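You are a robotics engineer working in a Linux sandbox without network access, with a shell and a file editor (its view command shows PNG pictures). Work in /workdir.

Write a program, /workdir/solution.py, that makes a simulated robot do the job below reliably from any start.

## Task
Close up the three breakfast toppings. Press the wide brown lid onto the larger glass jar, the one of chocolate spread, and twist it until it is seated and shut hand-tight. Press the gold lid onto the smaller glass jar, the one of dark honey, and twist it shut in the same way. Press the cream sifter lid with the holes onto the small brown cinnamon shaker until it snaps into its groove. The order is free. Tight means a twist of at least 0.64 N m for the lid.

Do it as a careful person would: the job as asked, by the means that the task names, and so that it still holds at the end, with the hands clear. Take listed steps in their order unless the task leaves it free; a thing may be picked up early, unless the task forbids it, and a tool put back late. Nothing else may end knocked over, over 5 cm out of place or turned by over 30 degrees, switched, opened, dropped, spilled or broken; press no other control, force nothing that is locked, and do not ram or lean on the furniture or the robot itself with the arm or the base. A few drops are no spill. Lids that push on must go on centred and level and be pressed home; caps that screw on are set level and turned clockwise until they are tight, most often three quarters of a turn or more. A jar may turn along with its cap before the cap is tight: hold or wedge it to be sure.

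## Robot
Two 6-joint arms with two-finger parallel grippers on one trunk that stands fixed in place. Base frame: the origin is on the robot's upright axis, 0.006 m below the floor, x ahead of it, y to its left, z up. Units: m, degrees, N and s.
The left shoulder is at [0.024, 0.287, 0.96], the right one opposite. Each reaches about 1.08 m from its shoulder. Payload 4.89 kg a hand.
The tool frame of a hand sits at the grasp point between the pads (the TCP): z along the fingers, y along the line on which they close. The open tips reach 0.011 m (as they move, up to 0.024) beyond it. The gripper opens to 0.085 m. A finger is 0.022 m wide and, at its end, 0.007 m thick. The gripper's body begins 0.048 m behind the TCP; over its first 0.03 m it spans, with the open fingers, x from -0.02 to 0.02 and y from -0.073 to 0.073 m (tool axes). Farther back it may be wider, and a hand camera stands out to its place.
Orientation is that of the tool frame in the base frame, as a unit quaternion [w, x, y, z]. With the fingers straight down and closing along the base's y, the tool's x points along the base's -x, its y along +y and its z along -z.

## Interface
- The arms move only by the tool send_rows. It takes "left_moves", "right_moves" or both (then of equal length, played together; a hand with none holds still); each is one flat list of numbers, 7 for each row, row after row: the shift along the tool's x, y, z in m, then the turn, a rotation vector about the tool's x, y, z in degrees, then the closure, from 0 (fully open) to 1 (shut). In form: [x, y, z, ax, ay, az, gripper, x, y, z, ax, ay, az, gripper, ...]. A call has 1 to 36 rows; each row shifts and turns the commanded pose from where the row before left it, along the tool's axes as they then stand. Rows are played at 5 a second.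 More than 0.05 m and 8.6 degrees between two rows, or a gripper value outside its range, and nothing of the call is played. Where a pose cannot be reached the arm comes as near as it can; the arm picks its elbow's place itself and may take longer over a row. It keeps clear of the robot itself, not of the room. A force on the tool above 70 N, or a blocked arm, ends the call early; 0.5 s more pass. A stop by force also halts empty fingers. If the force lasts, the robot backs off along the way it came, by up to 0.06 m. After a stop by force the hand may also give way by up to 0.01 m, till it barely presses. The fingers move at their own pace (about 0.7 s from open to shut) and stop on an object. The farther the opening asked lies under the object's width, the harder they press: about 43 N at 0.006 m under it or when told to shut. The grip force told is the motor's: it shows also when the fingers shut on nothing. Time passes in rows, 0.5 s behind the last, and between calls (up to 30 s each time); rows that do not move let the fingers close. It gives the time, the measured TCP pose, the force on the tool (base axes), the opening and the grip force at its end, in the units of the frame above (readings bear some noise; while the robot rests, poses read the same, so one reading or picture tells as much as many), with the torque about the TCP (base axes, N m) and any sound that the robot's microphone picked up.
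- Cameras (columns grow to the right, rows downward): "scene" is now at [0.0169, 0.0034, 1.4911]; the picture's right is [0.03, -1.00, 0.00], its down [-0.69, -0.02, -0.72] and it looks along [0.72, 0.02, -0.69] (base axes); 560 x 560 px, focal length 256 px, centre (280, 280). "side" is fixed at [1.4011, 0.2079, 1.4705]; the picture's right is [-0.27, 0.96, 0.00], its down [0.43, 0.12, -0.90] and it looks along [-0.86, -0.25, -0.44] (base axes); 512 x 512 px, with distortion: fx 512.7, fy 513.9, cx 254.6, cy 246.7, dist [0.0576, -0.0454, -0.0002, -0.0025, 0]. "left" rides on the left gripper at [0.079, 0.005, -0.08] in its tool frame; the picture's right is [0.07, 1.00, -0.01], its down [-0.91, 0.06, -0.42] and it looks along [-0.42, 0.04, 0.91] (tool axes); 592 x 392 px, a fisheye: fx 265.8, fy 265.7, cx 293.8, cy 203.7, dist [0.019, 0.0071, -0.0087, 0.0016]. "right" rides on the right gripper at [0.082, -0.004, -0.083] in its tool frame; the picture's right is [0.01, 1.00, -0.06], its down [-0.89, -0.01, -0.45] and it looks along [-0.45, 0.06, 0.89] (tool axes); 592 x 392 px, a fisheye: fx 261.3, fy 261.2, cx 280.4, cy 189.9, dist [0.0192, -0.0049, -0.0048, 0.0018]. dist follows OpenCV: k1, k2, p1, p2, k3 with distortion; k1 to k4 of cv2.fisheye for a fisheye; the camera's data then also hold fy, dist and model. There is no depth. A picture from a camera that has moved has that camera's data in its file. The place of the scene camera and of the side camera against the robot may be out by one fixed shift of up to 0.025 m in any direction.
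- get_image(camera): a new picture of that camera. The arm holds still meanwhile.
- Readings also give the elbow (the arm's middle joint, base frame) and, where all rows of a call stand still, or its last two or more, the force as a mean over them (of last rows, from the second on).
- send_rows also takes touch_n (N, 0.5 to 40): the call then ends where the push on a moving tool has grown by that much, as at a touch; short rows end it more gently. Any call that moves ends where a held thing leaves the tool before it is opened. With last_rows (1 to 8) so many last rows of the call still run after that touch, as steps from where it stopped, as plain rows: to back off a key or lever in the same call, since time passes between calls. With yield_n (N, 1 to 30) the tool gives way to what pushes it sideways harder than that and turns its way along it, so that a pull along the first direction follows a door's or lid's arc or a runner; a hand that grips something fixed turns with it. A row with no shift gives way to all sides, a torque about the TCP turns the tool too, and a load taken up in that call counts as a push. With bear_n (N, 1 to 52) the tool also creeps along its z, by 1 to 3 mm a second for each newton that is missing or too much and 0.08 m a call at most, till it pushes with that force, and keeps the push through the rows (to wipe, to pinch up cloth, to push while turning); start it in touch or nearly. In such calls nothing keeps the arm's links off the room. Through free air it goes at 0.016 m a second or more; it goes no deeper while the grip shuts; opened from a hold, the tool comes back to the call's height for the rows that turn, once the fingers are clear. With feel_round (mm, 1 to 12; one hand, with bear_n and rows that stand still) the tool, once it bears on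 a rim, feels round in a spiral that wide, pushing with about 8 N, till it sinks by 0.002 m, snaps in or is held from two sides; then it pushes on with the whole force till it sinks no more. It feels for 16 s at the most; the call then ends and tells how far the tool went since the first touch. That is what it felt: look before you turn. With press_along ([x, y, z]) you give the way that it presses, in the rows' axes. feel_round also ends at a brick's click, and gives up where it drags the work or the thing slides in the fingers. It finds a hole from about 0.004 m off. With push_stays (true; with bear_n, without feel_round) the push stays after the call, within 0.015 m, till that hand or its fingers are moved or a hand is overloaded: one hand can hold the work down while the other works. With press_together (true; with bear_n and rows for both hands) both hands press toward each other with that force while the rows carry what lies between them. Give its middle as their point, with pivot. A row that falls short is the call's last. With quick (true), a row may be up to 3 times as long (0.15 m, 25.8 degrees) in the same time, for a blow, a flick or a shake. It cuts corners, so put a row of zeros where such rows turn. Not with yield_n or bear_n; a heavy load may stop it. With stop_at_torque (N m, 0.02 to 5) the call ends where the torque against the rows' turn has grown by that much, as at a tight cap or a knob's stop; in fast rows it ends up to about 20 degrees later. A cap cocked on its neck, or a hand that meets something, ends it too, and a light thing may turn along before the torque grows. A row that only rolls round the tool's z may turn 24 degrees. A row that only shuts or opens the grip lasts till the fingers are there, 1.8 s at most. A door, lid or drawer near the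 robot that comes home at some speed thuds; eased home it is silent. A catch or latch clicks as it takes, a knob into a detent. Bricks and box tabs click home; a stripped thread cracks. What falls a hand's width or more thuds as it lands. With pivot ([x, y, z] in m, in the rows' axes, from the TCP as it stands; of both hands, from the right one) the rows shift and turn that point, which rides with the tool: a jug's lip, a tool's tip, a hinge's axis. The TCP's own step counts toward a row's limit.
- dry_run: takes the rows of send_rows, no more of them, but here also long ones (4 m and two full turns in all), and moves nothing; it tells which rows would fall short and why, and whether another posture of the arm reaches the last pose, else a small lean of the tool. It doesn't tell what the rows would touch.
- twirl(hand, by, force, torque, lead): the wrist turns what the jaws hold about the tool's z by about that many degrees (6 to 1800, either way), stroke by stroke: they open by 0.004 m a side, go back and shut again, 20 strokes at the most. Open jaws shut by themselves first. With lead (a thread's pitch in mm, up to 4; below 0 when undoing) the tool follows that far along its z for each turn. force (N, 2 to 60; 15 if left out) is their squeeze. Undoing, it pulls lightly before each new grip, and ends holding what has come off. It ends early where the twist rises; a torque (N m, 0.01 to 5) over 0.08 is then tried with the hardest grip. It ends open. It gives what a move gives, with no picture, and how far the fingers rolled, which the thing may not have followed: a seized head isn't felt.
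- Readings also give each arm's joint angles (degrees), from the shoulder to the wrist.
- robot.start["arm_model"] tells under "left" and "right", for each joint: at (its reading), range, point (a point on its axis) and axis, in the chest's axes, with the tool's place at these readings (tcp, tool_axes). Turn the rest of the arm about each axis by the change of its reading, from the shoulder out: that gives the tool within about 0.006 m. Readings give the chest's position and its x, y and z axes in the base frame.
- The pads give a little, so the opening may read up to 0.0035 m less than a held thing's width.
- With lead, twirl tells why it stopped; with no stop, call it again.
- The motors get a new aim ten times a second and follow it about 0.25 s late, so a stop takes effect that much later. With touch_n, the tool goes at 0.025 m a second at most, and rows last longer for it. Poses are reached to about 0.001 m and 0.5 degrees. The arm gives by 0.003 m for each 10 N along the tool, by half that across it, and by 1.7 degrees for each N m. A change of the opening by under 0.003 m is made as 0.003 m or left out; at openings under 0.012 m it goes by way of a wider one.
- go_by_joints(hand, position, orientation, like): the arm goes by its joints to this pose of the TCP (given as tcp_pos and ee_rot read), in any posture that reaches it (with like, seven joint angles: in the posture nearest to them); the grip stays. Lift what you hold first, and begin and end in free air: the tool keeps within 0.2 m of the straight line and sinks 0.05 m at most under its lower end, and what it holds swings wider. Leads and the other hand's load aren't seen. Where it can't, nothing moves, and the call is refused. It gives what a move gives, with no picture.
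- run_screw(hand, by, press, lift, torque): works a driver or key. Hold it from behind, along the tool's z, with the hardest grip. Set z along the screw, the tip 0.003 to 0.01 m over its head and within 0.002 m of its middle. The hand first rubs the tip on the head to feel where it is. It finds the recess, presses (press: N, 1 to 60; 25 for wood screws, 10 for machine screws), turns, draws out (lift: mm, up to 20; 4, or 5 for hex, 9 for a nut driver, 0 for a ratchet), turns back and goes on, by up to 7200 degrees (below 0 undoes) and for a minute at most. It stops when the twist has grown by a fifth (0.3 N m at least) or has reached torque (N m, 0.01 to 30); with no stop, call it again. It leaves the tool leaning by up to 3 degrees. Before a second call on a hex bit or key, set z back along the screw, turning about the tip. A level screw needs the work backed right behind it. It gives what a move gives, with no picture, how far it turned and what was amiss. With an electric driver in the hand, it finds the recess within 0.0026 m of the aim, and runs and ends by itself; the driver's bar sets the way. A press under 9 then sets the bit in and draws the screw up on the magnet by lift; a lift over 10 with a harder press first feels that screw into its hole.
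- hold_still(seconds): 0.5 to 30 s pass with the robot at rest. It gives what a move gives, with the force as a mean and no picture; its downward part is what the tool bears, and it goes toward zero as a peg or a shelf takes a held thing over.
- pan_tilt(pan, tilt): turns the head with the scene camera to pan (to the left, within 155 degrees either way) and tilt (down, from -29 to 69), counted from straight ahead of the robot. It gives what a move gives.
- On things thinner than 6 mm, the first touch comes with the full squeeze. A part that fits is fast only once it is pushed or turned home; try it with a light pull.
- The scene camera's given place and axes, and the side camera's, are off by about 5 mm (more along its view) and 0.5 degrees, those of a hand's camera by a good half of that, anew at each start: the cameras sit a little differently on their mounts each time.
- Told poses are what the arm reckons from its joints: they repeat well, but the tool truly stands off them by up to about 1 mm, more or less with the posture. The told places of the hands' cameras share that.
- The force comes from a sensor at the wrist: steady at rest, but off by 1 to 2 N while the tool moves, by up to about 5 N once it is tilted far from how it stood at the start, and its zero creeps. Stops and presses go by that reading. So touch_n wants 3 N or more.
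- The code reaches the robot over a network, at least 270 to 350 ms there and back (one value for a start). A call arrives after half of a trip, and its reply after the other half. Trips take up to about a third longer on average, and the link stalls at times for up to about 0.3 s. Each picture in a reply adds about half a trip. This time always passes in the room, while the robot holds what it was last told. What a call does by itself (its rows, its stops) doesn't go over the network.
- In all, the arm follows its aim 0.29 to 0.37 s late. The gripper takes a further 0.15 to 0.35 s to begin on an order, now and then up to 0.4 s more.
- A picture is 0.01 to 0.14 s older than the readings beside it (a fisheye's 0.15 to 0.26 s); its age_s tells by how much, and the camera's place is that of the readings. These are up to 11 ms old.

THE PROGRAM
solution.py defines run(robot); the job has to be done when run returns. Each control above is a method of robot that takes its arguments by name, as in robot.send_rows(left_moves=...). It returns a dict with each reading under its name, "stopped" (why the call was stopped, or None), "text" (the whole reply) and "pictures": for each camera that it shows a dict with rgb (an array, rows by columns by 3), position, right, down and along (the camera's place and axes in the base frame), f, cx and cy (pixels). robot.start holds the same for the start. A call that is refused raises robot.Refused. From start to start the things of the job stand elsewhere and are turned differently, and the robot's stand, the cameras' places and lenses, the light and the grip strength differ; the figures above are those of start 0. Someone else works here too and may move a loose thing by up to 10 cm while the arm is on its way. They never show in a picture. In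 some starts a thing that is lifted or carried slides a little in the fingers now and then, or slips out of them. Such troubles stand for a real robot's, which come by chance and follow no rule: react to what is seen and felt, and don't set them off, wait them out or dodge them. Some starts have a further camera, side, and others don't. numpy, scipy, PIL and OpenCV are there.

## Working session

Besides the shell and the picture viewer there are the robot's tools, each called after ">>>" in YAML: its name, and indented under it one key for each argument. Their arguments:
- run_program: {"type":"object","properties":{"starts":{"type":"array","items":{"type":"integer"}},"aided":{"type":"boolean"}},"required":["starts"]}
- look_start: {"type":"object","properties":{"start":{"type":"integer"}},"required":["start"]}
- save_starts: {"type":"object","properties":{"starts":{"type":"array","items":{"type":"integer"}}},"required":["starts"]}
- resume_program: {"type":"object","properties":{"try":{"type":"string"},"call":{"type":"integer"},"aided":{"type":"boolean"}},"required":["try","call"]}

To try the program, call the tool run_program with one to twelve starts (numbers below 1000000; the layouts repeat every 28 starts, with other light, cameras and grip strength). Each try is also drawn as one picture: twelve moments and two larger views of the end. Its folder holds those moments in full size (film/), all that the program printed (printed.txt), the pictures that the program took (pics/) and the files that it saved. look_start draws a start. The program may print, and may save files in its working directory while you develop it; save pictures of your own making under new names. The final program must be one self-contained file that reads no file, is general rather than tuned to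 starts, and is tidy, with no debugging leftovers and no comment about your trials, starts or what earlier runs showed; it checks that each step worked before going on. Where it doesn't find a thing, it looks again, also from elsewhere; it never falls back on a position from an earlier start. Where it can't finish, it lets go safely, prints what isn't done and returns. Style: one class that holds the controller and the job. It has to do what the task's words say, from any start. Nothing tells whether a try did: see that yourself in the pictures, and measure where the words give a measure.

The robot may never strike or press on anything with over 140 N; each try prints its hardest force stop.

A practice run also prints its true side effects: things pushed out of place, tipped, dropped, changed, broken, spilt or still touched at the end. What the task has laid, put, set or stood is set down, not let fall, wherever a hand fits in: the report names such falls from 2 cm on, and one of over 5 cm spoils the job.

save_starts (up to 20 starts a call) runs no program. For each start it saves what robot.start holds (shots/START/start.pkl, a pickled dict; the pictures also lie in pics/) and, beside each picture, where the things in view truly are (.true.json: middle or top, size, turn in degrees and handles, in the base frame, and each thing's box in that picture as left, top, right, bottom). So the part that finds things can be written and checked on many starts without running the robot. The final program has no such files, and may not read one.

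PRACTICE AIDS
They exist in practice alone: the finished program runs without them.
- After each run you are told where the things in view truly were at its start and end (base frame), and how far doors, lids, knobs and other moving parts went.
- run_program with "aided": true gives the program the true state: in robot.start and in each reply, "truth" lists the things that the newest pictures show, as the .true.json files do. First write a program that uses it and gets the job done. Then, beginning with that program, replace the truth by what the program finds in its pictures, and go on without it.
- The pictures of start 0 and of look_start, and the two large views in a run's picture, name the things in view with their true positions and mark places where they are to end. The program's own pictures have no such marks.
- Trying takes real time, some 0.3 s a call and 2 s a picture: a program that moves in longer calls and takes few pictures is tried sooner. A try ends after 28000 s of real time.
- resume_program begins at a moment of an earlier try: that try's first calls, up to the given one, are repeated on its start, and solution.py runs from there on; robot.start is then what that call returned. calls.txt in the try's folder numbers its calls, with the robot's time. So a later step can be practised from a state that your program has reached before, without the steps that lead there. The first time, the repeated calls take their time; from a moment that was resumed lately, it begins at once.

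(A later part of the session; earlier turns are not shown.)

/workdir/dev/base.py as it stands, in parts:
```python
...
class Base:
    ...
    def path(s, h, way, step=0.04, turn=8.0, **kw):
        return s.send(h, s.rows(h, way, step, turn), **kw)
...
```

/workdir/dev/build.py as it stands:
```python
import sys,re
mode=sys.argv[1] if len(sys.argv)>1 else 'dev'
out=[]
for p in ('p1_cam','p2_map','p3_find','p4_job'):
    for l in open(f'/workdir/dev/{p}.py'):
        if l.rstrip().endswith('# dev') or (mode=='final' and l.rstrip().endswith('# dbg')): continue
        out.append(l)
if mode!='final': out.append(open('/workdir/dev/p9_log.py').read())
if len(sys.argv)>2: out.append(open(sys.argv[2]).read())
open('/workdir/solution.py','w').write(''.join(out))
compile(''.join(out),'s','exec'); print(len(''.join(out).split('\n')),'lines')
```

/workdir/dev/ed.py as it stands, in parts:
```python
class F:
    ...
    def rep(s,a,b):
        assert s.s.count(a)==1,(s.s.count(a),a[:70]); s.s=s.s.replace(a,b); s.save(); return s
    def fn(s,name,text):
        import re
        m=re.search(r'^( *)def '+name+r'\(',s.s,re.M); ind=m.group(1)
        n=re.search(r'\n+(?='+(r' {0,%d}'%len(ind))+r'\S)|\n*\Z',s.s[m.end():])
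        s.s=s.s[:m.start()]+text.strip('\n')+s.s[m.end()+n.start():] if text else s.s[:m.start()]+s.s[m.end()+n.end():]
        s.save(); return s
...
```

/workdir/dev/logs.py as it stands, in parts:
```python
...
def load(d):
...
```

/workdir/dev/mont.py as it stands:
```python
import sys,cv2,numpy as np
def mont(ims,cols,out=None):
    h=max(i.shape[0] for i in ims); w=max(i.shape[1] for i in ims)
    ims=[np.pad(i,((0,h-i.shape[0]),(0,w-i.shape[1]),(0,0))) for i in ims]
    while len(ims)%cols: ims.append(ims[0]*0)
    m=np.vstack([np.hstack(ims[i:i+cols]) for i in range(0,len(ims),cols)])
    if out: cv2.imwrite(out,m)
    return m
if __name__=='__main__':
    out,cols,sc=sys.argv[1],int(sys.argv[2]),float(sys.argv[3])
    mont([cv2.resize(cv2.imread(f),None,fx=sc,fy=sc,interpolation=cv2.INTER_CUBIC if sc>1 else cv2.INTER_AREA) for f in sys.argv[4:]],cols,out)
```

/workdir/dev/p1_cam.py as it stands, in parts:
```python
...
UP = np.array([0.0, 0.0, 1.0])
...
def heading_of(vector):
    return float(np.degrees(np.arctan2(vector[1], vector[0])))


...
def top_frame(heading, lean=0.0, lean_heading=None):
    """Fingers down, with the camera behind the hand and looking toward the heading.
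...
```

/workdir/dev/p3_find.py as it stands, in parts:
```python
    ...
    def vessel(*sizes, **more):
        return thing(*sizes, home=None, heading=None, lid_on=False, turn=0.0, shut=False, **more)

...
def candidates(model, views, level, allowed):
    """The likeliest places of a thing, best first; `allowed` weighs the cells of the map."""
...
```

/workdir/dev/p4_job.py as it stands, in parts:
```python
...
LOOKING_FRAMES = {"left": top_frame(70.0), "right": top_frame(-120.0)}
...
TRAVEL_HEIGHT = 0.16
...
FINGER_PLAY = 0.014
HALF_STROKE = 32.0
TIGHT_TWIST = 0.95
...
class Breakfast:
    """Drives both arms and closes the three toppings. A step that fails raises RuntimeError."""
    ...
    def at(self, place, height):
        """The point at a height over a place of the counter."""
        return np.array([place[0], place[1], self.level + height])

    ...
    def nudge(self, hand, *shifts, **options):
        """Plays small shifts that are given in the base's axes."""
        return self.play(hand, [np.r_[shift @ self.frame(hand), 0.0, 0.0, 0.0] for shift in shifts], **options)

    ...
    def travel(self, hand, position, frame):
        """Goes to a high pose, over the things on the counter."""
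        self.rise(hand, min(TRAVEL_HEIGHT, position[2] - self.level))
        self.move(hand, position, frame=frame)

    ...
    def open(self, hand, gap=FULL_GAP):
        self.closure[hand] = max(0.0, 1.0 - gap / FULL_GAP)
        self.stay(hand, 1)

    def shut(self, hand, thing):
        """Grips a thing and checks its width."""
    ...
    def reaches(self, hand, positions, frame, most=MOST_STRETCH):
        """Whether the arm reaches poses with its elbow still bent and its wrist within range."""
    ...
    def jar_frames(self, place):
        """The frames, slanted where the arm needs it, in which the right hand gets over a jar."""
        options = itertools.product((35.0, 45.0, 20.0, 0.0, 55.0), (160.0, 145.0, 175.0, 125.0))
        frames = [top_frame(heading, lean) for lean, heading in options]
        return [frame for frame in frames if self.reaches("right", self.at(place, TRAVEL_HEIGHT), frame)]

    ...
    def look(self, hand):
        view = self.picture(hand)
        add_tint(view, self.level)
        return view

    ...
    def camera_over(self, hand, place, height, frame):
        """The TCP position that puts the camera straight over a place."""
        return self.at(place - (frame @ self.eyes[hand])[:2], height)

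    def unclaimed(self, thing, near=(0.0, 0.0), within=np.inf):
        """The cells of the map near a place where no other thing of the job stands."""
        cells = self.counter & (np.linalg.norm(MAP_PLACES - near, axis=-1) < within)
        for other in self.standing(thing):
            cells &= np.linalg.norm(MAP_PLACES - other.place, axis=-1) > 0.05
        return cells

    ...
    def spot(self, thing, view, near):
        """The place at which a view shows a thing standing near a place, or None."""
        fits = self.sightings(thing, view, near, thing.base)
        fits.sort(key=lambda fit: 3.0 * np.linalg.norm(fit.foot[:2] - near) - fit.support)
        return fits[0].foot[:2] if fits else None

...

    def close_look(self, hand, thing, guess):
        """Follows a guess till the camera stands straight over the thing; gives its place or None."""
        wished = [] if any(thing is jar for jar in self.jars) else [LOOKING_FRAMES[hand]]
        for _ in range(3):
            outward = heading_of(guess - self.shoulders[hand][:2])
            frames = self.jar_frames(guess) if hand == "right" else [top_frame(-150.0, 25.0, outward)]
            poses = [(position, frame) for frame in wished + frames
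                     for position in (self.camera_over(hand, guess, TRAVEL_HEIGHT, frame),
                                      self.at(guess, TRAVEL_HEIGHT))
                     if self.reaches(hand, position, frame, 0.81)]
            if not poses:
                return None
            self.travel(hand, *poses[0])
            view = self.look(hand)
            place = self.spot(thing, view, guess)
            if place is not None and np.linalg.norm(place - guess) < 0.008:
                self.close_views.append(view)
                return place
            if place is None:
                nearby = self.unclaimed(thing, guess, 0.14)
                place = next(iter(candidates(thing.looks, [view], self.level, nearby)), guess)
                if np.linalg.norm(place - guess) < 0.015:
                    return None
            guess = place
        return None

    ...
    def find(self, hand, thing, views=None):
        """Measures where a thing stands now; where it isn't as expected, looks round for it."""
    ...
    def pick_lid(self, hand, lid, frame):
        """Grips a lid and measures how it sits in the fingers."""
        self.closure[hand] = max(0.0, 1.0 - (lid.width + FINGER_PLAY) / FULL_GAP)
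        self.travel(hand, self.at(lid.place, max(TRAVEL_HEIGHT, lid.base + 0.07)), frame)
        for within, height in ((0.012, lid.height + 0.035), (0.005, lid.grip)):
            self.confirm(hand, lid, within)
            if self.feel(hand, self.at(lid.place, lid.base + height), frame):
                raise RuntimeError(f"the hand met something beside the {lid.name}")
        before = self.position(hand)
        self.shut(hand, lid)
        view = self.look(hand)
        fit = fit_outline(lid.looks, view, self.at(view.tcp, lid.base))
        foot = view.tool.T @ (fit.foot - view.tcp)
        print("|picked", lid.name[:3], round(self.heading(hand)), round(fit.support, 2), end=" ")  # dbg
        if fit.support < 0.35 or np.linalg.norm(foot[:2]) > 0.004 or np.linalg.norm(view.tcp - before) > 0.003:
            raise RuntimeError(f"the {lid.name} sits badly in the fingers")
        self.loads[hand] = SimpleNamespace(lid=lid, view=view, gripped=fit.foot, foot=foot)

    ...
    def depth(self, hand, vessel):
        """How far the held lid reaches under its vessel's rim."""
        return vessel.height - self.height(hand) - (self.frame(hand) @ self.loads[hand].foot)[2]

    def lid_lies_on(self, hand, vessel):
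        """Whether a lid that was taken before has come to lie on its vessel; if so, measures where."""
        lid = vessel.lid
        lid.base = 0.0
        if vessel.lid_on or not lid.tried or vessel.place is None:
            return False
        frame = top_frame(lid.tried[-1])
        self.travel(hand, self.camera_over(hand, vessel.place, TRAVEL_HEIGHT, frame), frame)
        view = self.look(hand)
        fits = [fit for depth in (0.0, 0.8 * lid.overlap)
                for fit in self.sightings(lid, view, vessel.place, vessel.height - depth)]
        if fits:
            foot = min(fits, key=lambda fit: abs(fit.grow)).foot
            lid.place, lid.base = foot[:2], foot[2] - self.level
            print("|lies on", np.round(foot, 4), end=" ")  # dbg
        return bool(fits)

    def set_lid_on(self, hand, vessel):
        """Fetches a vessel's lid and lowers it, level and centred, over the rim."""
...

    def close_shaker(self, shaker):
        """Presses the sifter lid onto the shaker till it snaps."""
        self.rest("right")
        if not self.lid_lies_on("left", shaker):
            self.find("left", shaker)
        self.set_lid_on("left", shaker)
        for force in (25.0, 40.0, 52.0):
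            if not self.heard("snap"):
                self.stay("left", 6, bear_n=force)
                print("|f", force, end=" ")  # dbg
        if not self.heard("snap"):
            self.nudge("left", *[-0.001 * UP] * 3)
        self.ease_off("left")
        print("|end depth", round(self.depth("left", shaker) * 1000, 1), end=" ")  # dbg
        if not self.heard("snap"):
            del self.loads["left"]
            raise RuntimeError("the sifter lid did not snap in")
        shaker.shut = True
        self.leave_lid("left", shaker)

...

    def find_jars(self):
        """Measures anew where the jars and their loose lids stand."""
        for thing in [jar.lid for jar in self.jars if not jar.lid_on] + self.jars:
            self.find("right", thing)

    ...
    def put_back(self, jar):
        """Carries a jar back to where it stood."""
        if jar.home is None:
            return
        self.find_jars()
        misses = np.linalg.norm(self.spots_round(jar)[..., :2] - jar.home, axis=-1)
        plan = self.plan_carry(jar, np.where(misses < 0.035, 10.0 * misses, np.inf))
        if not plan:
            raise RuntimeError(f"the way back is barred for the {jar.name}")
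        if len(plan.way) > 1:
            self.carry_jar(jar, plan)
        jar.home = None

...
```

```bash
cd /workdir/dev; cat p3_find.py p9_log.py x_drop.py; ls ../runs | tail -30
```

```text
from p2_map import *  # dev


# ---------------------------------------------------------------- finding the round things

def looks(circles, tints, glass=False, edge=0.35):
    """How a round thing looks from above.

    The circles (radius, height) make its outline. The first bounds the coloured disc; in glass,
    the others narrow the sight of it. A tint is brightness, redness and yellowness, as logarithms
    against the counter, with spreads. The outline lies where the tint has faded to `edge`.
    """
    return SimpleNamespace(circles=np.array(circles), tints=np.array(tints, np.float32), glass=glass, edge=edge)


def job_things():
    """The vessels, each with its lid, in nominal sizes.

    width is what the fingers find, grip the TCP's height over the foot (top_grip for a jar that
    is carried), overlap how far a shut lid reaches under the rim, and base the foot's height.
    """
    def thing(name, radius, height, width, **more):
        return SimpleNamespace(name=name, radius=radius, height=height, width=width,
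                               place=None, base=0.0, tried=[], **more)

    def vessel(*sizes, **more):
        return thing(*sizes, home=None, heading=None, lid_on=False, turn=0.0, shut=False, **more)

    sifter = thing("sifter lid", 0.033, 0.015, 0.061, grip=0.0265, overlap=0.0045, looks=looks(
        [(0.0295, 0.0142), (0.0333, 0.0015)], [((0.6, 0.16, 0.08), (0.25, 0.11, 0.1))]))
    brown = thing("brown lid", 0.037, 0.02, 0.073, grip=0.02, overlap=0.016, looks=looks(
        [(0.0362, 0.019), (0.0367, 0.0)], [((-0.03, 0.23, 0.19), (0.22, 0.06, 0.1))]))
    gold = thing("gold lid", 0.03, 0.014, 0.0595, grip=0.0225, overlap=0.01, looks=looks(
        [(0.0293, 0.013), (0.0298, 0.0)], [((0.0, 0.11, 0.56), (0.35, 0.08, 0.16))]))
    shaker = vessel("cinnamon shaker", 0.0315, 0.0465, 0.062, lid=sifter, looks=looks(
        [(0.028, 0.046)], [((-1.2, 0.4, 0.23), (0.35, 0.14, 0.2))], edge=0.75))
    chocolate = vessel("chocolate-spread jar", 0.039, 0.11, 0.0775, lid=brown, grip=0.054, top_grip=0.087, looks=looks(
        [(0.0345, 0.06), (0.0295, 0.095), (0.0295, 0.11)],
        [((-1.1, 0.5, 0.45), (0.25, 0.08, 0.15)), ((-0.65, 0.32, 0.18), (0.22, 0.13, 0.2)),
         ((-0.42, 0.12, 0.02), (0.22, 0.07, 0.07))], glass=True))
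    honey = vessel("honey jar", 0.035, 0.096, 0.0695, lid=gold, grip=0.047, top_grip=0.069, looks=looks(
        [(0.031, 0.045), (0.0232, 0.083), (0.0232, 0.096)],
        [((-1.1, 0.34, -0.05), (0.25, 0.16, 0.08)), ((-0.62, 0.07, -0.05), (0.22, 0.06, 0.06))], glass=True))
    return shaker, chocolate, honey


COUNTER_SPREAD = np.array([0.3, 0.04, 0.07], np.float32)
AROUND = toward(np.arange(0.0, 360.0, 3.0))


def add_tint(view, level):
    """Gives a view the tint of each of its pixels."""
    shade = np.log(view.rgb + 10.0)
    tint = np.stack([shade.mean(2), shade[..., 0] - shade[..., 1], shade[..., 1] - shade[..., 2]], -1)
    grid = level_grid(np.arange(0.46, 1.0, 0.005), np.arange(-0.55, 0.5, 0.005), level)
    pixels = project(view, grid)
    distance = np.where(sample(view.seen, pixels) > 0.99, np.linalg.norm(grid - view.position, axis=-1), np.inf)
    view.tint = tint - np.median(sample(tint, pixels)[distance <= 2 * distance.min()], axis=0)


def likeness(model, tint):
    """How well tints fit a thing, from 0 to 1."""
    misses = [(((tint - np.float32(mean)) / np.float32(spread)) ** 2).sum(-1) for mean, spread in model.tints]
    return np.exp(-0.25 * np.min(misses, axis=0))


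def candidates(model, views, level, allowed):
    """The likeliest places of a thing, best first; `allowed` weighs the cells of the map."""
    radius, height = model.circles[0]
    grid = level_grid(MAP_X, MAP_Y, level + height)
    inner, outer = ring_kernel(0.0, 0.9 * radius), ring_kernel(1.25 * radius, 1.7 * radius)
    total, weight = 0.0, 0.15
    for view in views:
        pixels = project(view, grid)
        seen = sample(view.seen, pixels)
        like = sample(blur(likeness(model, view.tint), 1.5), pixels) * seen
        steep = (view.position[2] - grid[..., 2]) / np.linalg.norm(grid - view.position, axis=-1)
        total += steep ** 4 * cv2.filter2D(like, -1, inner - 0.7 * outer)
        weight += steep ** 4 * cv2.filter2D(seen, -1, inner)
    score = total / weight * allowed
    places = []
    while score.max() > 0.1 and len(places) < 3:
        places.append(MAP_PLACES[np.unravel_index(score.argmax(), score.shape)].astype(float))
        score[np.linalg.norm(MAP_PLACES - places[-1], axis=-1) < 0.05] = 0.0
    return places


def outline(model, foot, eye, grow):
    """Points of an upright thing's outline as seen from a place, one for each direction around it."""
    radii, heights = model.circles.T
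    spread = (radii - (AROUND @ (eye - foot))[:, None]) / (eye[2] - foot[2] - heights)
    which = spread.argmin(1) if model.glass else spread.argmax(1)
    return foot + AROUND * (radii[which, None] + grow) + heights[which, None] * UP


def edges_near(model, view, points, width):
    """The nearest strong edge on the line through each point: its offset and its strength."""
    offsets = np.arange(-0.012, 0.01201, 0.0002)
    pixels = project(view, points[:, None] + offsets[:, None] * AROUND[:, None])
    tint = sample(view.tint, pixels) / COUNTER_SPREAD
    own = np.median(tint[:, 20:45], axis=(0, 1))
    share = ndimage.gaussian_filter1d(tint @ own / (own @ own + 1e-6), 0.8, 0, mode="wrap")
    strength = np.maximum(-ndimage.gaussian_filter1d(np.tanh((share - model.edge) / 0.3), 2.5, 1, order=1), 0.0)
    strength *= sample(view.seen, pixels) > 0.99
    rows = np.arange(len(points))
    peaks = strength * (strength == ndimage.maximum_filter1d(strength, 3, axis=1))
    best = 1 + (np.sqrt(peaks) * np.exp(-0.5 * (offsets / width) ** 2))[:, 1:-1].argmax(1)
    fine = np.clip(peak_offset(*(strength[rows, best + i] for i in (-1, 0, 1))), -0.5, 0.5)
    return offsets[best] + 0.0002 * fine, strength[rows, best]


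def fit_outline(model, view, foot):
    """Fits the place and size of an upright thing's outline, starting from a place of its foot.

    In the result, grow is the change of the radius and support the share that lies on an edge.
    """
    def posed(values):
        return foot + np.r_[0.02 * values[:2], 0.0], view.position, 0.001 * values[2]

    def misses(values):
        return ((outline(model, *posed(values)) - view.position) * normals).sum(1)

    def cost(values):
        errors = misses(values) / (0.3 * width)
        return np.concatenate([weights * np.sign(errors) * np.sqrt(np.log1p(errors ** 2)), values])

    values = np.zeros(3)
    for width in (0.006, 0.004, 0.002, 0.0012, 0.001):
        points = outline(model, *posed(values))
        offsets, strength = edges_near(model, view, points, width)
        normals = np.cross(points + offsets[:, None] * AROUND - view.position, np.cross(UP, AROUND))
        normals /= (normals * AROUND).sum(1, keepdims=True)
        weights = np.clip(strength / 0.08, 0.0, 1.0)
        values = least_squares(cost, values, method="lm").x
    place, _, grow = posed(values)
    fit = SimpleNamespace(foot=place, grow=grow, support=np.mean(weights * (np.abs(misses(values)) < 0.0007)))
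    fit.edges, fit.weights = points + offsets[:, None] * AROUND, weights  # dbg
    return fit


def picture_slide(before, after, border):
    """By how many pixels the upper and the lower half of a patch have moved down between two views."""
    def grain(view):
        shade = blur(np.log(view.rgb.mean(2) + 10.0), 1.0)
        down, right = np.gradient(shade)
        slope = right + 1j * down
        return slope ** 2 / (np.abs(slope) ** 2 + 0.02 ** 2)

    inside = cv2.fillConvexPoly(np.zeros_like(before.seen), border.round().astype(np.int32), 1.0) * before.seen
    first, second = grain(before) * inside, grain(after)
    shifts = np.arange(-20, 21)
    fits = np.array([(first.conj() * np.roll(second, -shift, 0)).real.sum(1) for shift in shifts])
    halves = np.split(fits, [int(border[:, 1].mean())], axis=1)
    return [shifts[half.sum(1).argmax()] for half in halves]


import pickle, traceback
_run = run
class Logged:
    def __init__(s, robot):
        s._r = robot; s.start = robot.start; s.Refused = robot.Refused; s.log = []; s.note('start', {}, robot.start)
    def note(s, name, kw, r):
        import sys
        f = sys._getframe(2); st = []; job = None
        while f:
            o = f.f_locals.get('self')
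            if type(o).__name__ == 'Breakfast':
                job = o
                if f.f_code.co_name not in ('call', 'play', 'run'): st.append(f.f_code.co_name)
            f = f.f_back
        e = dict(name=name, kw=kw, where=st[::-1], read={k: v for k, v in r.items() if k not in ('pictures', 'text')},
                 pics={c: {k: v for k, v in p.items() if k != 'rgb'} for c, p in r.get('pictures', {}).items()})
        if job and name == 'get_image': e.update(level=job.level, mounts=dict(job.mounts), places={t.name: t.place for t in job.things})
        s.log.append(e)
    def __getattr__(s, name):
        def call(**kw):
            r = getattr(s._r, name)(**kw); s.note(name, kw, r); return r
        return call
def run(robot):
    L = Logged(robot)
    try: _run(L)
    except Exception: print(traceback.format_exc()[-700:])
    finally: pickle.dump(L.log, open('log.pkl', 'wb'))

_check = Breakfast.check_load
def check_load(self, hand):
    lid = self.loads[hand].lid
    if not hasattr(lid, 'tested'):
        lid.tested = True
        x = self.robot.start['left_tcp_pos'][0]
        k = int(np.argmin(np.abs(np.array([0.383, 0.4533, 0.3643, 0.3693, 0.366]) - x))) + len(lid.name) * 2
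        off = [0.0, 0.006, 0.018, 0.045, 0.082][k % 5]
        print('|DROP', off, end=' ')
        self.move(hand, self.position(hand) - off * self.frame(hand)[:, 0], pace=0.02)
        self.open(hand)
        raise RuntimeError('test')
    _check(self, hand)
Breakfast.check_load = check_load
Breakfast.put_back = lambda self, jar: None
015_start0
015_start1
015_start13
015_start7
016_start10
016_start11
016_start12
016_start14
016_start15
016_start16
016_start17
016_start2
016_start3
016_start5
016_start8
016_start9
017_start0
017_start10
017_start12
017_start2
017_start8
018_start14
018_start15
018_start3
018_start5
018_start9
019_start0
019_start10
019_start12
019_start13
```

```bash
cd /workdir/runs; for r in 017_* 019_*; do echo "== $r"; cat $r/printed.txt | cut -c1-900; echo; done; cat ../dev/tail.py ../dev/logs.py
```

```text
== 017_start0
|picked sif 120 0.77 |d 0.2 tttt|f 25.0 |end depth 4.2 |carry cho 13 |picked bro 170 0.67 |d 13.3 |pressed 13.3 |271:1.28 |carry hon 23 |picked gol -20 0.78 |d 7.3 |pressed 7.3 |274:1.23 |carry hon 23 |carry cho 13 

== 017_start10
|picked sif 60 0.78 |slid -3 -4 |slid -3 -4 |d 3.0 |f 25.0 |end depth 4.4 |picked bro 170 0.48 |d 13.4 |pressed 13.8 |273:1.28 |carry hon 30 |picked gol 70 0.78 |d 7.6 |pressed 7.4 |273:1.13 |carry hon 30 

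== 017_start12
|picked sif 80 0.76 |slid -2 -4 |slid -2 -4 |d 2.8 |f 25.0 |end depth 4.1 |carry cho 5 |picked bro 170 0.68 |d -0.0 t|pressed 13.1 |272:1.23 |carry hon 21 |picked gol 170 0.76 |slid 4 6 |slid 4 6 |d 7.6 |slid 5 6 |pressed 6.6 |274:1.30 |carry hon 21 |carry cho 5 

== 017_start2
|picked sif 20 0.76 |d 3.2 |f 25.0 |end depth 4.3 |picked bro 170 0.64 |d 13.5 |pressed 13.4 |274:1.43 |carry hon 36 |picked gol 100 0.75 |d 7.5 |pressed 7.5 |271:1.16 |carry hon 30 

== 017_start8
|picked sif 90 0.79 |d 3.0 |f 25.0 |end depth 4.3 |carry cho 16 |picked bro 160 0.67 |d 13.6 |pressed 13.6 |273:1.20 |carry hon 45 |picked gol 110 0.77 |d 0.1 t|pressed 7.5 |270:1.00 |carry hon 40 |carry cho 16 

== 019_start0
|picked sif 120 0.89 |d -0.1 ttt|f 25.0 |end depth 4.2 Not done: the chocolate-spread jar is not shut.
Not done: the honey jar is not shut.

== 019_start10
|picked sif 50 0.82 |d 3.1 |f 25.0 |end depth 4.3 Not done: the chocolate-spread jar is not shut.
Not done: the honey jar is not shut.

== 019_start12
|picked sif 80 0.73 Setback: the sifter lid sits badly in the fingers.
|picked sif 130 0.91 |d -0.3 ttt|f 25.0 |end depth 3.8 Not done: the chocolate-spread jar is not shut.
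Not done: the honey jar is not shut.

== 019_start13
|picked sif 120 0.93 |d 0.1 t|f 25.0 |f 40.0 |f 52.0 |end depth 49.6 Not done: the chocolate-spread jar is not shut.
Not done: the honey jar is not shut.

from logs import *
L=load(glob.glob('../runs/'+sys.argv[1])[0]); a,b=int(sys.argv[2]),int(sys.argv[3]); names=sys.argv[4:]
for e in L[a:b or None]:
    r=e['read']; T=truth(e)
    if e['name']=='get_image': print(e['i'],'look',e['where'][-2],os.path.basename(e.get('file',''))); continue
    h='left' if 'left_moves' in e['kw'] or e['kw'].get('hand')=='left' else 'right'
    R=Rotation.from_quat(np.roll(r[h+'_ee_rot'],-1)).as_matrix()
    c=lambda v,k=1,d=0:','.join(f'{x*k:.{d}f}' for x in v)
    print(e['i'],'/'.join(w for w in e['where'][-2:]),h[0].upper(),c(r[h+'_tcp_pos'],1000,1),'h%.0f'%swing_and_heading(R)[1],'F',c(r[h+'_wrist_force']),'M',c(r[h+'_moment'],1,2),'g%.1f'%(r[h+'_finger_gap']*1000),(r['stopped'] or '')[:30],r.get('heard',''),' '.join(f"{n}:{c(T[n]['centre'],1000)} y{T[n]['yaw']:.0f} t{T[n]['tilt']}" for n in names if n in T))
import pickle,glob,os,sys,json
from p4_job import *
from mont import mont
from PIL import Image
np.set_printoptions(precision=4,suppress=True,linewidth=200)
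NAMES={'choc spread jar':'choc','honey jar':'honey','cinnamon shaker':'shaker','sifter lid':'sifter'}
def tname(t):
    if t['name']=='lid': return 'brown' if max(t['size'])>0.067 else 'gold'
    return NAMES.get(t['name'],t['name'])
def truth(e): return {tname(t):t for t in e['read'].get('truth') or []}
def bgr(a): return np.clip(a[...,::-1],0,255).astype('u1').copy()
def load(d):
    L=pickle.load(open(d+'/log.pkl','rb'))
    files=[f for f in sorted(glob.glob(d+'/pics/*.png')) if not os.path.basename(f).startswith('000')]
    G=[e for e in L if e['name']=='get_image']
    files=files[len(files)-len(G):] if len(files)>=len(G) else files
    for e,f in zip(G,files): e['file']=f
    last=None
    for i,e in enumerate(L):
        e['i']=i
        if 'left_tcp_pos' in e['read']: last=e['read']
        e['last']=last
    return L
def view(e):
    h=e['kw']['camera']; r=e['last']; p=dict(e['pics'][h]); p['rgb']=np.array(Image.open(e['file']).convert('RGB'))
    v=make_view(h,p,np.array(r[h+'_tcp_pos']),Rotation.from_quat(np.roll(r[h+'_ee_rot'],-1)).as_matrix(),r[h+'_finger_gap'])
    correct_view(v,e['mounts'][h]); add_tint(v,e['level']); return v
```

```bash
cd /workdir/runs; grep -l -i "left the fingers\|leaves\|turned in the" */printed.txt; grep -h -o "Setback[^|]*" 01[0-7]_*/printed.txt | sort | uniq -c | sort -rn | head -30
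```

```text
      6 Setback: the chocolate-spread jar is not to be seen.
      4 Setback: the chocolate-spread jar is no longer where it was.
      3 Setback: the sifter lid slid in the fingers.
      3 Setback: the gold lid slid in the fingers.
      2 Setback: there is no room to hold the honey jar.
      2 Setback: the hand cameras do not agree on the counter.
      2 Setback: the brown lid is no longer where it was.
      1 Setback: the sifter lid is not to be seen.
      1 Setback: the sifter lid did not snap in.
      1 Setback: the right hand fell short: out of reach.
      1 Setback: the left hand fell short: stopped in row 6 (left hand): the held thing left the tool; the commanded pose is now the measured one.
      1 Setback: the left hand fell short: stopped in row 3 (left hand): the held thing left the tool; the commanded pose is now the measured one.
      1 Setback: the honey jar is no longer where it was.
```

```bash
cd /workdir/runs; for f in $(grep -l "held thing left" */printed.txt); do echo $f; cut -c1-500 $f | head -5; done; cd ../dev; python - <<'E'
from logs import *
for r in ['019_start13','019_start12','016_start10']:
    L=load('../runs/'+r)
    idx=[e['i'] for e in L if 'pick_lid' in e['where']]
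    print(r, idx[0], len(L))
E
```

```text
004_start1/printed.txt
 t 34.4 p [0.5677, 0.2089, 0.9383] F [0.0, 0.5, 0.9] M [-0.05, 0.02, 0.02] gap 0.0852 0.1 q7 62.3 []
 t 36.3 p [0.5674, 0.209, 0.9381] F [0.1, 0.2, 0.4] M [-0.02, 0.02, 0.01] gap 0.0764 0.1 q7 62.3 []
   STOP send_rows stopped in row 13 (left hand): the force on the tool changed by as much as was asked; the commanded pose now l
touch z0=0.914 t 39.8 p [0.567, 0.2079, 0.9286] F [-0.2, 0.4, 0.9] M [-0.04, -0.01, 0.01] gap 0.0764 0.2 q7 62.4 []
 t 40.9 p [0.5667, 0.208, 0.9354] F [0.3, 0.8, -0.3] M [-0.11, 0.05, 0.0] gap 0.0764 0.1 q7 62.2 []
005_start0/printed.txt
 t 11.8 p [0.9091, -0.0324, 1.0319] F [0.5, 0.4, -0.1] M [-0.03, 0.03, 0.01] gap 0.0851 0.0 q7 -3.5 []
neck t 14.7 p [0.9088, -0.0323, 1.0321] F [0.2, 1.3, 0.2] M [-0.15, -0.06, -0.07] gap 0.0673 42.6 q7 -3.5 []
     [('choc spread jar', [0.908, -0.032, 0.971], 110.0, 0), ('honey jar', [0.774, 0.035, 0.964], -3.0, 0), ('lid', [0.764, -0.308, 0.923], -1.0, 0), ('lid', [0.661, -0.237, 0.926], 0.0, 0)]
lift t 16.7 p [0.9086, -0.0322, 1.0408] F [0.7, 0.9, -4.4] M [-0.07, 0.03, -0.03] gap 0.0673 42.5 q7 -3.4 []
     [('choc spread jar', [0.906, -0.032, 0.98], 110.0, 0), ('honey jar', [0.774, 0.035, 0.964], -3.0, 0), ('lid', [0.764, -0.308, 0.923], -1.0, 0), ('lid', [0.661, -0.237, 0.926], 0.0, 0)]
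014_start0/printed.txt
|picked sifter lid [-0.6  1.9 27.1] 0.12 0.7 Setback: the left hand fell short: stopped in row 3 (left hand): the held thing left the tool; the commanded pose is now the measured one.
Setback: the sifter lid is not to be seen.
|carry [ 0.908 -0.033] [ 0.828 -0.153] 13 Setback: the chocolate-spread jar is no longer where it was.
|carry [0.774 0.035] [ 0.784 -0.095] 14 |heading -55.0 |picked gold lid [ 0.2  0.2 23.3] -0.27 0.75 |load 0.5 0.76 [-1.2  0.1  0.5] -2.2 |touch depth 7.7 |started 192 9.4 |eased 9.2 |stroke 0 64 0.06    (81 0.26)   (81 0.63)   (82 1.22)|stroke 1 82 1.22 |carry [ 0.908 -0.033] [ 0.828 -0.153] 13 Setback: the chocolate-spread jar is no longer where it was.
Not done: the cinnamon shaker is not shut.
015_start0/printed.txt
|picked sifter lid 120 [-0.   1.  26.4] 0.75 Setback: the sifter lid slid in the fingers.
While letting go: the left hand fell short: stopped in row 4 (left hand): the held thing left the tool; the commanded pose is now the measured one.
|picked sifter lid 120 [-0.2  0.5 27.2] 0.79 Setback: the left hand fell short: stopped in row 6 (left hand): the held thing left the tool; the commanded pose is now the measured one.
|picked sifter lid 120 [-1.2  0.3 26.6] 0.69 |depth 0.0 |tap [-0.05  0.13] |tap [0.09 0.14] |tap [ 0.05 -0.01] |force 25.0 4.3 |end depth 4.2 |carry [ 0.91 -0.03] [ 0.83 -0.15] 13 |heading -15.0 |picked brown lid -160 [-0.3  0.1 19.8] 0.52 |depth 13.1 |pressed 13.1 |46:0.03 |92:0.01 |139:0.04 |185:0.04 |231:0.03 |272:0.96 |carry [0.77 0.03] [ 0.77 -0.08] 12 |heading -55.0 |picked gold lid -100 [-0.8  0.5 23. ] 0.63 |depth 7.5 |pressed 7.5 |64:0.01 |128:0.04 |192:0.02 |256:0.05 |287:1.18 |carry [
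016_start10/printed.txt
|picked sifter lid 70 [ 0.5  0.4 26.5] 0.81 Setback: the sifter lid slid in the fingers.
While letting go: the left hand fell short: stopped in row 6 (left hand): the held thing left the tool; the commanded pose is now the measured one.
|picked sifter lid 61 [-0.7  3.9 31.7] 0.61 Setback: the sifter lid slid in the fingers.
|picked sifter lid 120 [-0.2  0.1 27.4] 0.72 |depth 3.1 |force 25.0 4.7 |end depth 4.6 |heading -15.0 |picked brown lid 170 [ 1.1 -0.2 20.1] 0.48 |depth 14.0 |pressed 13.8 |53:0.00 |105:0.01 |158:0.02 |210:0.01 |263:0.02 |288:1.30 |carry [0.89 0.04] [ 0.67 -0.16] 34 |heading -35.0 |picked gold lid 50 [-0.2  0.2 22.9] 0.78 |depth 7.6 |pressed 7.6 |64:0.00 |127:0.00 |191:0.03 |255:0.05 |275:1.19 |carry [ 0.67 -0.16] [0.89 0.04] 34 
019_start13 44 70
019_start12 44 91
016_start10 38 287
```

```bash
cd /workdir/dev; cat x_band.py; python tail.py 019_start12 44 75 sifter; echo; python tail.py 019_start13 50 70 sifter
```

```text
_things = job_things
def job_things():
    t = _things(); t[0].lid.width = 0.066; t[0].lid.grip = 0.0198
    return t
Breakfast.close_jar = lambda self, jar: None
44 travel/move L 480.7,382.1,1074.5 h80 F 1,0,1 M 0.00,0.18,-0.01 g80.5   sifter:482,383,921 y-2 t0
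45 look look 059_left.png
46 pick_lid/feel L 481.3,382.3,964.0 h80 F -0,1,1 M -0.14,-0.02,0.02 g80.5   sifter:482,383,921 y-2 t0
47 look look 062_left.png
48 pick_lid/feel L 480.9,382.4,934.6 h80 F 0,1,1 M -0.09,0.04,0.01 g80.5   sifter:482,383,921 y-2 t0
49 shut/stay L 481.2,382.1,938.1 h80 F 0,-1,12 M 0.08,0.15,-0.03 g60.8   sifter:481,383,921 y-2 t0
50 look look 066_left.png
51 open/stay R 517.8,-499.3,1153.2 h0 F 0,0,-0 M -0.04,0.01,-0.01 g85.1   sifter:481,383,921 y-2 t0
52 open/stay L 481.1,382.1,938.2 h80 F 1,0,0 M -0.05,0.09,0.00 g85.1   sifter:481,383,921 y-2 t0
53 travel/move R 520.3,-499.7,1154.6 h0 F -1,0,-1 M -0.07,-0.07,0.00 g85.1   sifter:481,383,921 y-2 t0
54 rise/move L 480.3,382.1,1070.8 h80 F 1,0,-0 M -0.05,0.10,-0.02 g85.1   sifter:481,383,921 y-2 t0
55 travel/move L 550.6,400.1,1215.3 h0 F 1,0,0 M -0.06,0.10,0.00 g85.1   sifter:481,383,921 y-2 t0
56 travel/move R 519.5,-499.7,1154.7 h0 F 0,0,-0 M -0.06,0.04,-0.01 g85.1   sifter:481,383,921 y-2 t0
57 travel/move L 485.5,345.7,1074.8 h80 F -0,-0,1 M 0.05,-0.03,0.01 g85.1   sifter:481,383,921 y-2 t0
58 look look 076_left.png
59 travel/move L 498.2,343.7,1074.1 h70 F -1,-0,0 M 0.03,-0.08,0.01 g85.1   sifter:481,383,921 y-2 t0
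60 look look 078_left.png
61 travel/move L 501.9,453.2,1075.1 h70 F 0,0,0 M 0.00,0.05,0.00 g85.1   sifter:481,383,921 y-2 t0
62 look look 080_left.png
63 travel/move L 481.2,382.1,1075.5 h130 F 0,1,0 M -0.13,0.04,0.01 g80.5   sifter:481,383,921 y-2 t0
64 look look 083_left.png
65 pick_lid/feel L 481.8,382.3,965.1 h130 F 1,1,1 M -0.10,0.12,0.01 g80.5   sifter:481,383,921 y-2 t0
66 look look 085_left.png
67 pick_lid/feel L 480.9,381.8,933.9 h130 F 1,1,1 M -0.07,0.12,0.02 g80.5   sifter:481,383,921 y-2 t0
68 shut/stay L 480.8,381.8,934.2 h130 F 1,1,1 M -0.11,0.11,0.03 g66.8   sifter:481,382,921 y-2 t0
69 look look 089_left.png
70 set_lid_on/move L 425.2,326.5,993.6 h130 F 1,0,-0 M -0.08,0.12,0.01 g66.8   sifter:425,327,980 y-2 t0
71 look look 091_left.png
72 set_lid_on/move L 477.1,271.7,992.0 h130 F 0,1,1 M -0.13,0.05,0.00 g66.8   sifter:477,272,979 y-2 t0
73 look check_load 094_left.png
74 set_lid_on/nudge L 477.1,271.7,981.0 h130 F -0,1,1 M -0.17,-0.05,0.01 g66.8 stopped in row 11 (left hand):  sifter:477,272,968 y-2 t0

50 look look 065_left.png
51 set_lid_on/move L 467.5,262.6,993.5 h120 F -0,1,0 M -0.13,-0.02,-0.01 g68.0   sifter:467,262,981 y3 t0
52 look look 068_left.png
53 set_lid_on/move L 510.9,194.5,993.0 h120 F 0,0,-0 M -0.07,0.05,-0.02 g68.0   sifter:511,194,980 y3 t0
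54 look check_load 071_left.png
55 set_lid_on/nudge L 511.7,194.6,980.9 h120 F -0,1,-0 M -0.12,-0.04,0.00 g68.0 stopped in row 10 (left hand):  sifter:512,194,968 y3 t0
56 look check_load 073_left.png
57 tap_in/nudge L 511.7,194.6,983.0 h120 F 0,-0,-0 M -0.01,0.00,-0.02 g68.0   sifter:512,194,970 y3 t0
58 tap_in/nudge L 511.5,194.4,978.0 h120 F 0,1,1 M -0.10,0.01,-0.01 g68.0   sifter:511,194,965 y3 t0
59 close_shaker/stay L 512.3,194.3,975.4 h120 F -2,2,22 M -0.07,0.05,-0.01 g68.0   sifter:512,194,965 y3 t0
60 close_shaker/stay L 513.0,193.6,953.8 h120 F -2,-0,20 M -0.04,0.09,0.01 g67.5   sifter:512,194,965 y2 t0
61 close_shaker/stay L 513.1,192.9,930.7 h120 F -5,-1,40 M 0.32,0.42,0.06 g70.5  snap sifter:512,194,964 y-1 t0
62 ease_off/stay L 512.1,193.3,931.4 h120 F 2,-0,2 M 0.09,-0.08,-0.03 g70.5   sifter:511,195,964 y0 t1
63 open/stay L 512.1,193.6,930.3 h120 F 0,0,0 M 0.00,-0.02,-0.02 g85.3   sifter:511,195,964 y0 t0
64 rise/move L 511.9,193.6,1074.5 h120 F -0,0,-0 M -0.07,-0.04,-0.02 g85.3   sifter:511,195,964 y0 t0
65 look look 084_left.png
66 open/stay R 518.3,-499.2,1153.0 h120 F 0,0,0 M -0.09,0.06,-0.01 g85.3   sifter:511,195,964 y0 t0
67 open/stay L 512.0,193.6,1074.4 h120 F -0,0,-1 M -0.08,-0.05,-0.02 g85.3   sifter:511,195,964 y0 t0
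68 travel/move R 520.0,-500.5,1153.9 h120 F 0,0,0 M -0.02,0.03,-0.02 g85.3   sifter:511,195,964 y0 t0
69 travel/move L 550.9,400.1,1213.9 h-0 F 0,0,-1 M -0.05,-0.02,-0.03 g85.3   sifter:511,195,964 y0 t0
```

```bash
cd /workdir/dev; cat ed.py; cp p4_job.py /tmp/p4_before.py; cat > /tmp/e.py <<'E'
import sys; sys.path.insert(0,'/workdir/dev')
from ed import F
f=F('/workdir/dev/p3_find.py')
f.rep('''thing("sifter lid", 0.033, 0.015, 0.061, grip=0.0265,''','''thing("sifter lid", 0.033, 0.015, 0.0645, grip=0.0195,''')
f=F('/workdir/dev/p4_job.py')
f.rep('''HALF_STROKE = 32.0''','''GRIP_OVER_BAND = 0.026
HALF_STROKE = 32.0''')
f.fn('close_look','''    def look_down_on(self, hand, place, upright=True):
        """A view from over a place, with upright fingers if wished and within reach; or None."""
        outward = heading_of(place - self.shoulders[hand][:2])
        frames = self.jar_frames(place) if hand == "right" else [top_frame(-150.0, 25.0, outward)]
        for frame in [LOOKING_FRAMES[hand]] * upright + frames:
            for position in (self.camera_over(hand, place, TRAVEL_HEIGHT, frame), self.at(place, TRAVEL_HEIGHT)):
                if self.reaches(hand, position, frame, 0.81):
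                    self.travel(hand, position, frame)
                    return self.look(hand)
        return None

    def close_look(self, hand, thing, guess):
        """Follows a guess till the camera stands straight over the thing; gives its place or None."""
        for _ in range(3):
            view = self.look_down_on(hand, guess, upright=not any(thing is jar for jar in self.jars))
            if view is None:
                return None
            place = self.spot(thing, view, guess)
            if place is not None and np.linalg.norm(place - guess) < 0.008:
                self.close_views.append(view)
                return place
            if place is None:
                nearby = self.unclaimed(thing, guess, 0.14)
                place = next(iter(candidates(thing.looks, [view], self.level, nearby)), guess)
                if np.linalg.norm(place - guess) < 0.015:
                    return None
            guess = place
        return None
''')
f.rep('''        frame = top_frame(lid.tried[-1])
        self.travel(hand, self.camera_over(hand, vessel.place, TRAVEL_HEIGHT, frame), frame)
        view = self.look(hand)
        fits = [fit for depth in (0.0, 0.8 * lid.overlap)
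''','''        view = self.look_down_on(hand, vessel.place)
        fits = [fit for depth in (0.0, 0.8 * lid.overlap) if view
''')
f.rep('''        if fit.support < 0.35 or np.linalg.norm(foot[:2]) > 0.004 or np.linalg.norm(view.tcp - before) > 0.003:
''','''        pushed = np.linalg.norm((view.tcp - before) / [0.003, 0.003, 0.007]) > 1.0
        if pushed or fit.support < 0.35 or np.linalg.norm(foot[:2]) > 0.004:
''')
f.rep('''        self.set_lid_on("left", shaker)
''','''        self.set_lid_on("left", shaker)
        self.grip_over_band(shaker)
''')
f.rep('''    def close_shaker(self, shaker):''','''    def grip_over_band(self, shaker):
        """Shifts the grip up the sifter lid, so that the fingertips can press on its wide band."""
        height = shaker.height - self.depth("left", shaker) + GRIP_OVER_BAND
        self.open("left", shaker.lid.width + FINGER_PLAY)
        self.nudge("left", (height - self.height("left")) * UP, 0 * UP)
        self.shut("left", shaker.lid)

    def close_shaker(self, shaker):''')
f.rep('''        print("|end depth", round(self.depth("left", shaker) * 1000, 1), end=" ")  # dbg
''','''        print("|end", round((shaker.height + GRIP_OVER_BAND - self.height("left")) * 1000, 1), end=" ")  # dbg
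''')
f.fn('find_jars','''    def find_jars(self, jar):
        """Measures anew where a jar and its loose lid stand, and the other two if they are to be seen."""
        for thing in [each.lid for each in self.jars if not each.lid_on] + self.jars:
            try:
                self.find("right", thing)
            except RuntimeError:
                if thing is jar or thing is jar.lid:
                    raise
''')
s=open('/workdir/dev/p4_job.py').read().replace('self.find_jars()','self.find_jars(jar)')
open('/workdir/dev/p4_job.py','w').write(s)
E
python /tmp/e.py; diff /tmp/p4_before.py p4_job.py | head -120; cat > x_shaker.py <<'E'

Breakfast.close_jar = lambda self, jar: None
E
python build.py dev x_shaker.py
```

```text
class F:
    def __init__(s,p): s.p=p; s.s=open(p).read()
    def rep(s,a,b):
        assert s.s.count(a)==1,(s.s.count(a),a[:70]); s.s=s.s.replace(a,b); s.save(); return s
    def fn(s,name,text):
        import re
        m=re.search(r'^( *)def '+name+r'\(',s.s,re.M); ind=m.group(1)
        n=re.search(r'\n+(?='+(r' {0,%d}'%len(ind))+r'\S)|\n*\Z',s.s[m.end():])
        s.s=s.s[:m.start()]+text.strip('\n')+s.s[m.end()+n.start():] if text else s.s[:m.start()]+s.s[m.end()+n.end():]
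        s.save(); return s
    def save(s): open(s.p,'w').write(s.s)
20a21
> GRIP_OVER_BAND = 0.026
282a284,294
>     def look_down_on(self, hand, place, upright=True):
>         """A view from over a place, with upright fingers if wished and within reach; or None."""
>         outward = heading_of(place - self.shoulders[hand][:2])
>         frames = self.jar_frames(place) if hand == "right" else [top_frame(-150.0, 25.0, outward)]
>         for frame in [LOOKING_FRAMES[hand]] * upright + frames:
>             for position in (self.camera_over(hand, place, TRAVEL_HEIGHT, frame), self.at(place, TRAVEL_HEIGHT)):
>                 if self.reaches(hand, position, frame, 0.81):
>                     self.travel(hand, position, frame)
>                     return self.look(hand)
>         return None
> 
285d296
<         wished = [] if any(thing is jar for jar in self.jars) else [LOOKING_FRAMES[hand]]
287,293c298,299
<             outward = heading_of(guess - self.shoulders[hand][:2])
<             frames = self.jar_frames(guess) if hand == "right" else [top_frame(-150.0, 25.0, outward)]
<             poses = [(position, frame) for frame in wished + frames
<                      for position in (self.camera_over(hand, guess, TRAVEL_HEIGHT, frame),
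<                                       self.at(guess, TRAVEL_HEIGHT))
<                      if self.reaches(hand, position, frame, 0.81)]
<             if not poses:
---
>             view = self.look_down_on(hand, guess, upright=not any(thing is jar for jar in self.jars))
>             if view is None:
295,296d300
<             self.travel(hand, *poses[0])
<             view = self.look(hand)
422c426,427
<         if fit.support < 0.35 or np.linalg.norm(foot[:2]) > 0.004 or np.linalg.norm(view.tcp - before) > 0.003:
---
>         pushed = np.linalg.norm((view.tcp - before) / [0.003, 0.003, 0.007]) > 1.0
>         if pushed or fit.support < 0.35 or np.linalg.norm(foot[:2]) > 0.004:
448,451c453,454
<         frame = top_frame(lid.tried[-1])
<         self.travel(hand, self.camera_over(hand, vessel.place, TRAVEL_HEIGHT, frame), frame)
<         view = self.look(hand)
<         fits = [fit for depth in (0.0, 0.8 * lid.overlap)
---
>         view = self.look_down_on(hand, vessel.place)
>         fits = [fit for depth in (0.0, 0.8 * lid.overlap) if view
522a526,532
>     def grip_over_band(self, shaker):
>         """Shifts the grip up the sifter lid, so that the fingertips can press on its wide band."""
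>         height = shaker.height - self.depth("left", shaker) + GRIP_OVER_BAND
>         self.open("left", shaker.lid.width + FINGER_PLAY)
>         self.nudge("left", (height - self.height("left")) * UP, 0 * UP)
>         self.shut("left", shaker.lid)
> 
528a539
>         self.grip_over_band(shaker)
536c547
<         print("|end depth", round(self.depth("left", shaker) * 1000, 1), end=" ")  # dbg
---
>         print("|end", round((shaker.height + GRIP_OVER_BAND - self.height("left")) * 1000, 1), end=" ")  # dbg
545,548c556,563
<     def find_jars(self):
<         """Measures anew where the jars and their loose lids stand."""
<         for thing in [jar.lid for jar in self.jars if not jar.lid_on] + self.jars:
<             self.find("right", thing)
---
>     def find_jars(self, jar):
>         """Measures anew where a jar and its loose lid stand, and the other two if they are to be seen."""
>         for thing in [each.lid for each in self.jars if not each.lid_on] + self.jars:
>             try:
>                 self.find("right", thing)
>             except RuntimeError:
>                 if thing is jar or thing is jar.lid:
>                     raise
672c687
<         self.find_jars()
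---
>         self.find_jars(jar)
743c758
<             self.find_jars()
---
>             self.find_jars(jar)
1391 lines
```

```bash
cd /workdir/dev; python - <<'E'
from logs import *
import collections
G=collections.defaultdict(list)
for d in sorted(glob.glob('../runs/01[4-79]_*')):
    if not os.path.exists(d+'/log.pkl'): continue
    L=pickle.load(open(d+'/log.pkl','rb'))
    for e in L:
        if 'shut' in e['where']:
            h='left' if 'left_moves' in e['kw'] else 'right'
            G[(h,e['where'][-3])].append(round(e['read'][h+'_finger_gap']*1000,1))
for k,v in G.items(): print(k,sorted(set(v)))
E
```

```text
('left', 'pick_lid') [58.7, 59.6, 59.7, 59.8, 59.9, 60.0, 60.1, 60.4, 60.5, 60.8, 63.7, 66.8, 67.7, 68.0]
('right', 'carry_jar') [58.3, 58.4, 58.7, 58.8, 58.9, 59.0, 59.1, 59.2, 59.3, 59.5, 59.6, 67.5, 67.6, 67.7, 68.0, 68.3, 68.8, 68.9, 69.2, 69.4, 69.5, 69.6, 72.3, 72.5, 73.3, 73.6, 73.7, 75.2, 75.6, 75.7, 75.9, 76.0, 76.6, 76.9]
('right', 'pick_lid') [58.3, 58.4, 58.7, 58.8, 58.9, 59.0, 59.1, 59.2, 59.3, 59.6, 59.7, 72.0, 72.3, 72.7, 72.8, 72.9, 73.2, 73.3, 73.4, 73.5, 73.6, 73.7]
('left', 'hold_jar') [67.2, 67.9, 68.0, 68.1, 68.3, 68.6, 68.8, 69.1, 69.2, 69.3, 69.4, 69.7, 74.9, 75.3, 75.6, 75.7, 75.9, 76.0, 76.4, 76.7, 76.8, 76.9, 77.0, 77.2, 77.6, 77.7]
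('right', 'tighten') [58.0, 58.1, 58.3, 58.4, 58.5, 58.7, 58.8, 58.9, 59.0, 59.1, 59.2, 59.3, 59.5, 59.6, 59.7, 71.9, 72.1, 72.3, 72.4, 72.5, 72.7, 72.8, 72.9, 73.0, 73.1, 73.2, 73.3, 73.4, 73.5, 73.6, 73.7]
```

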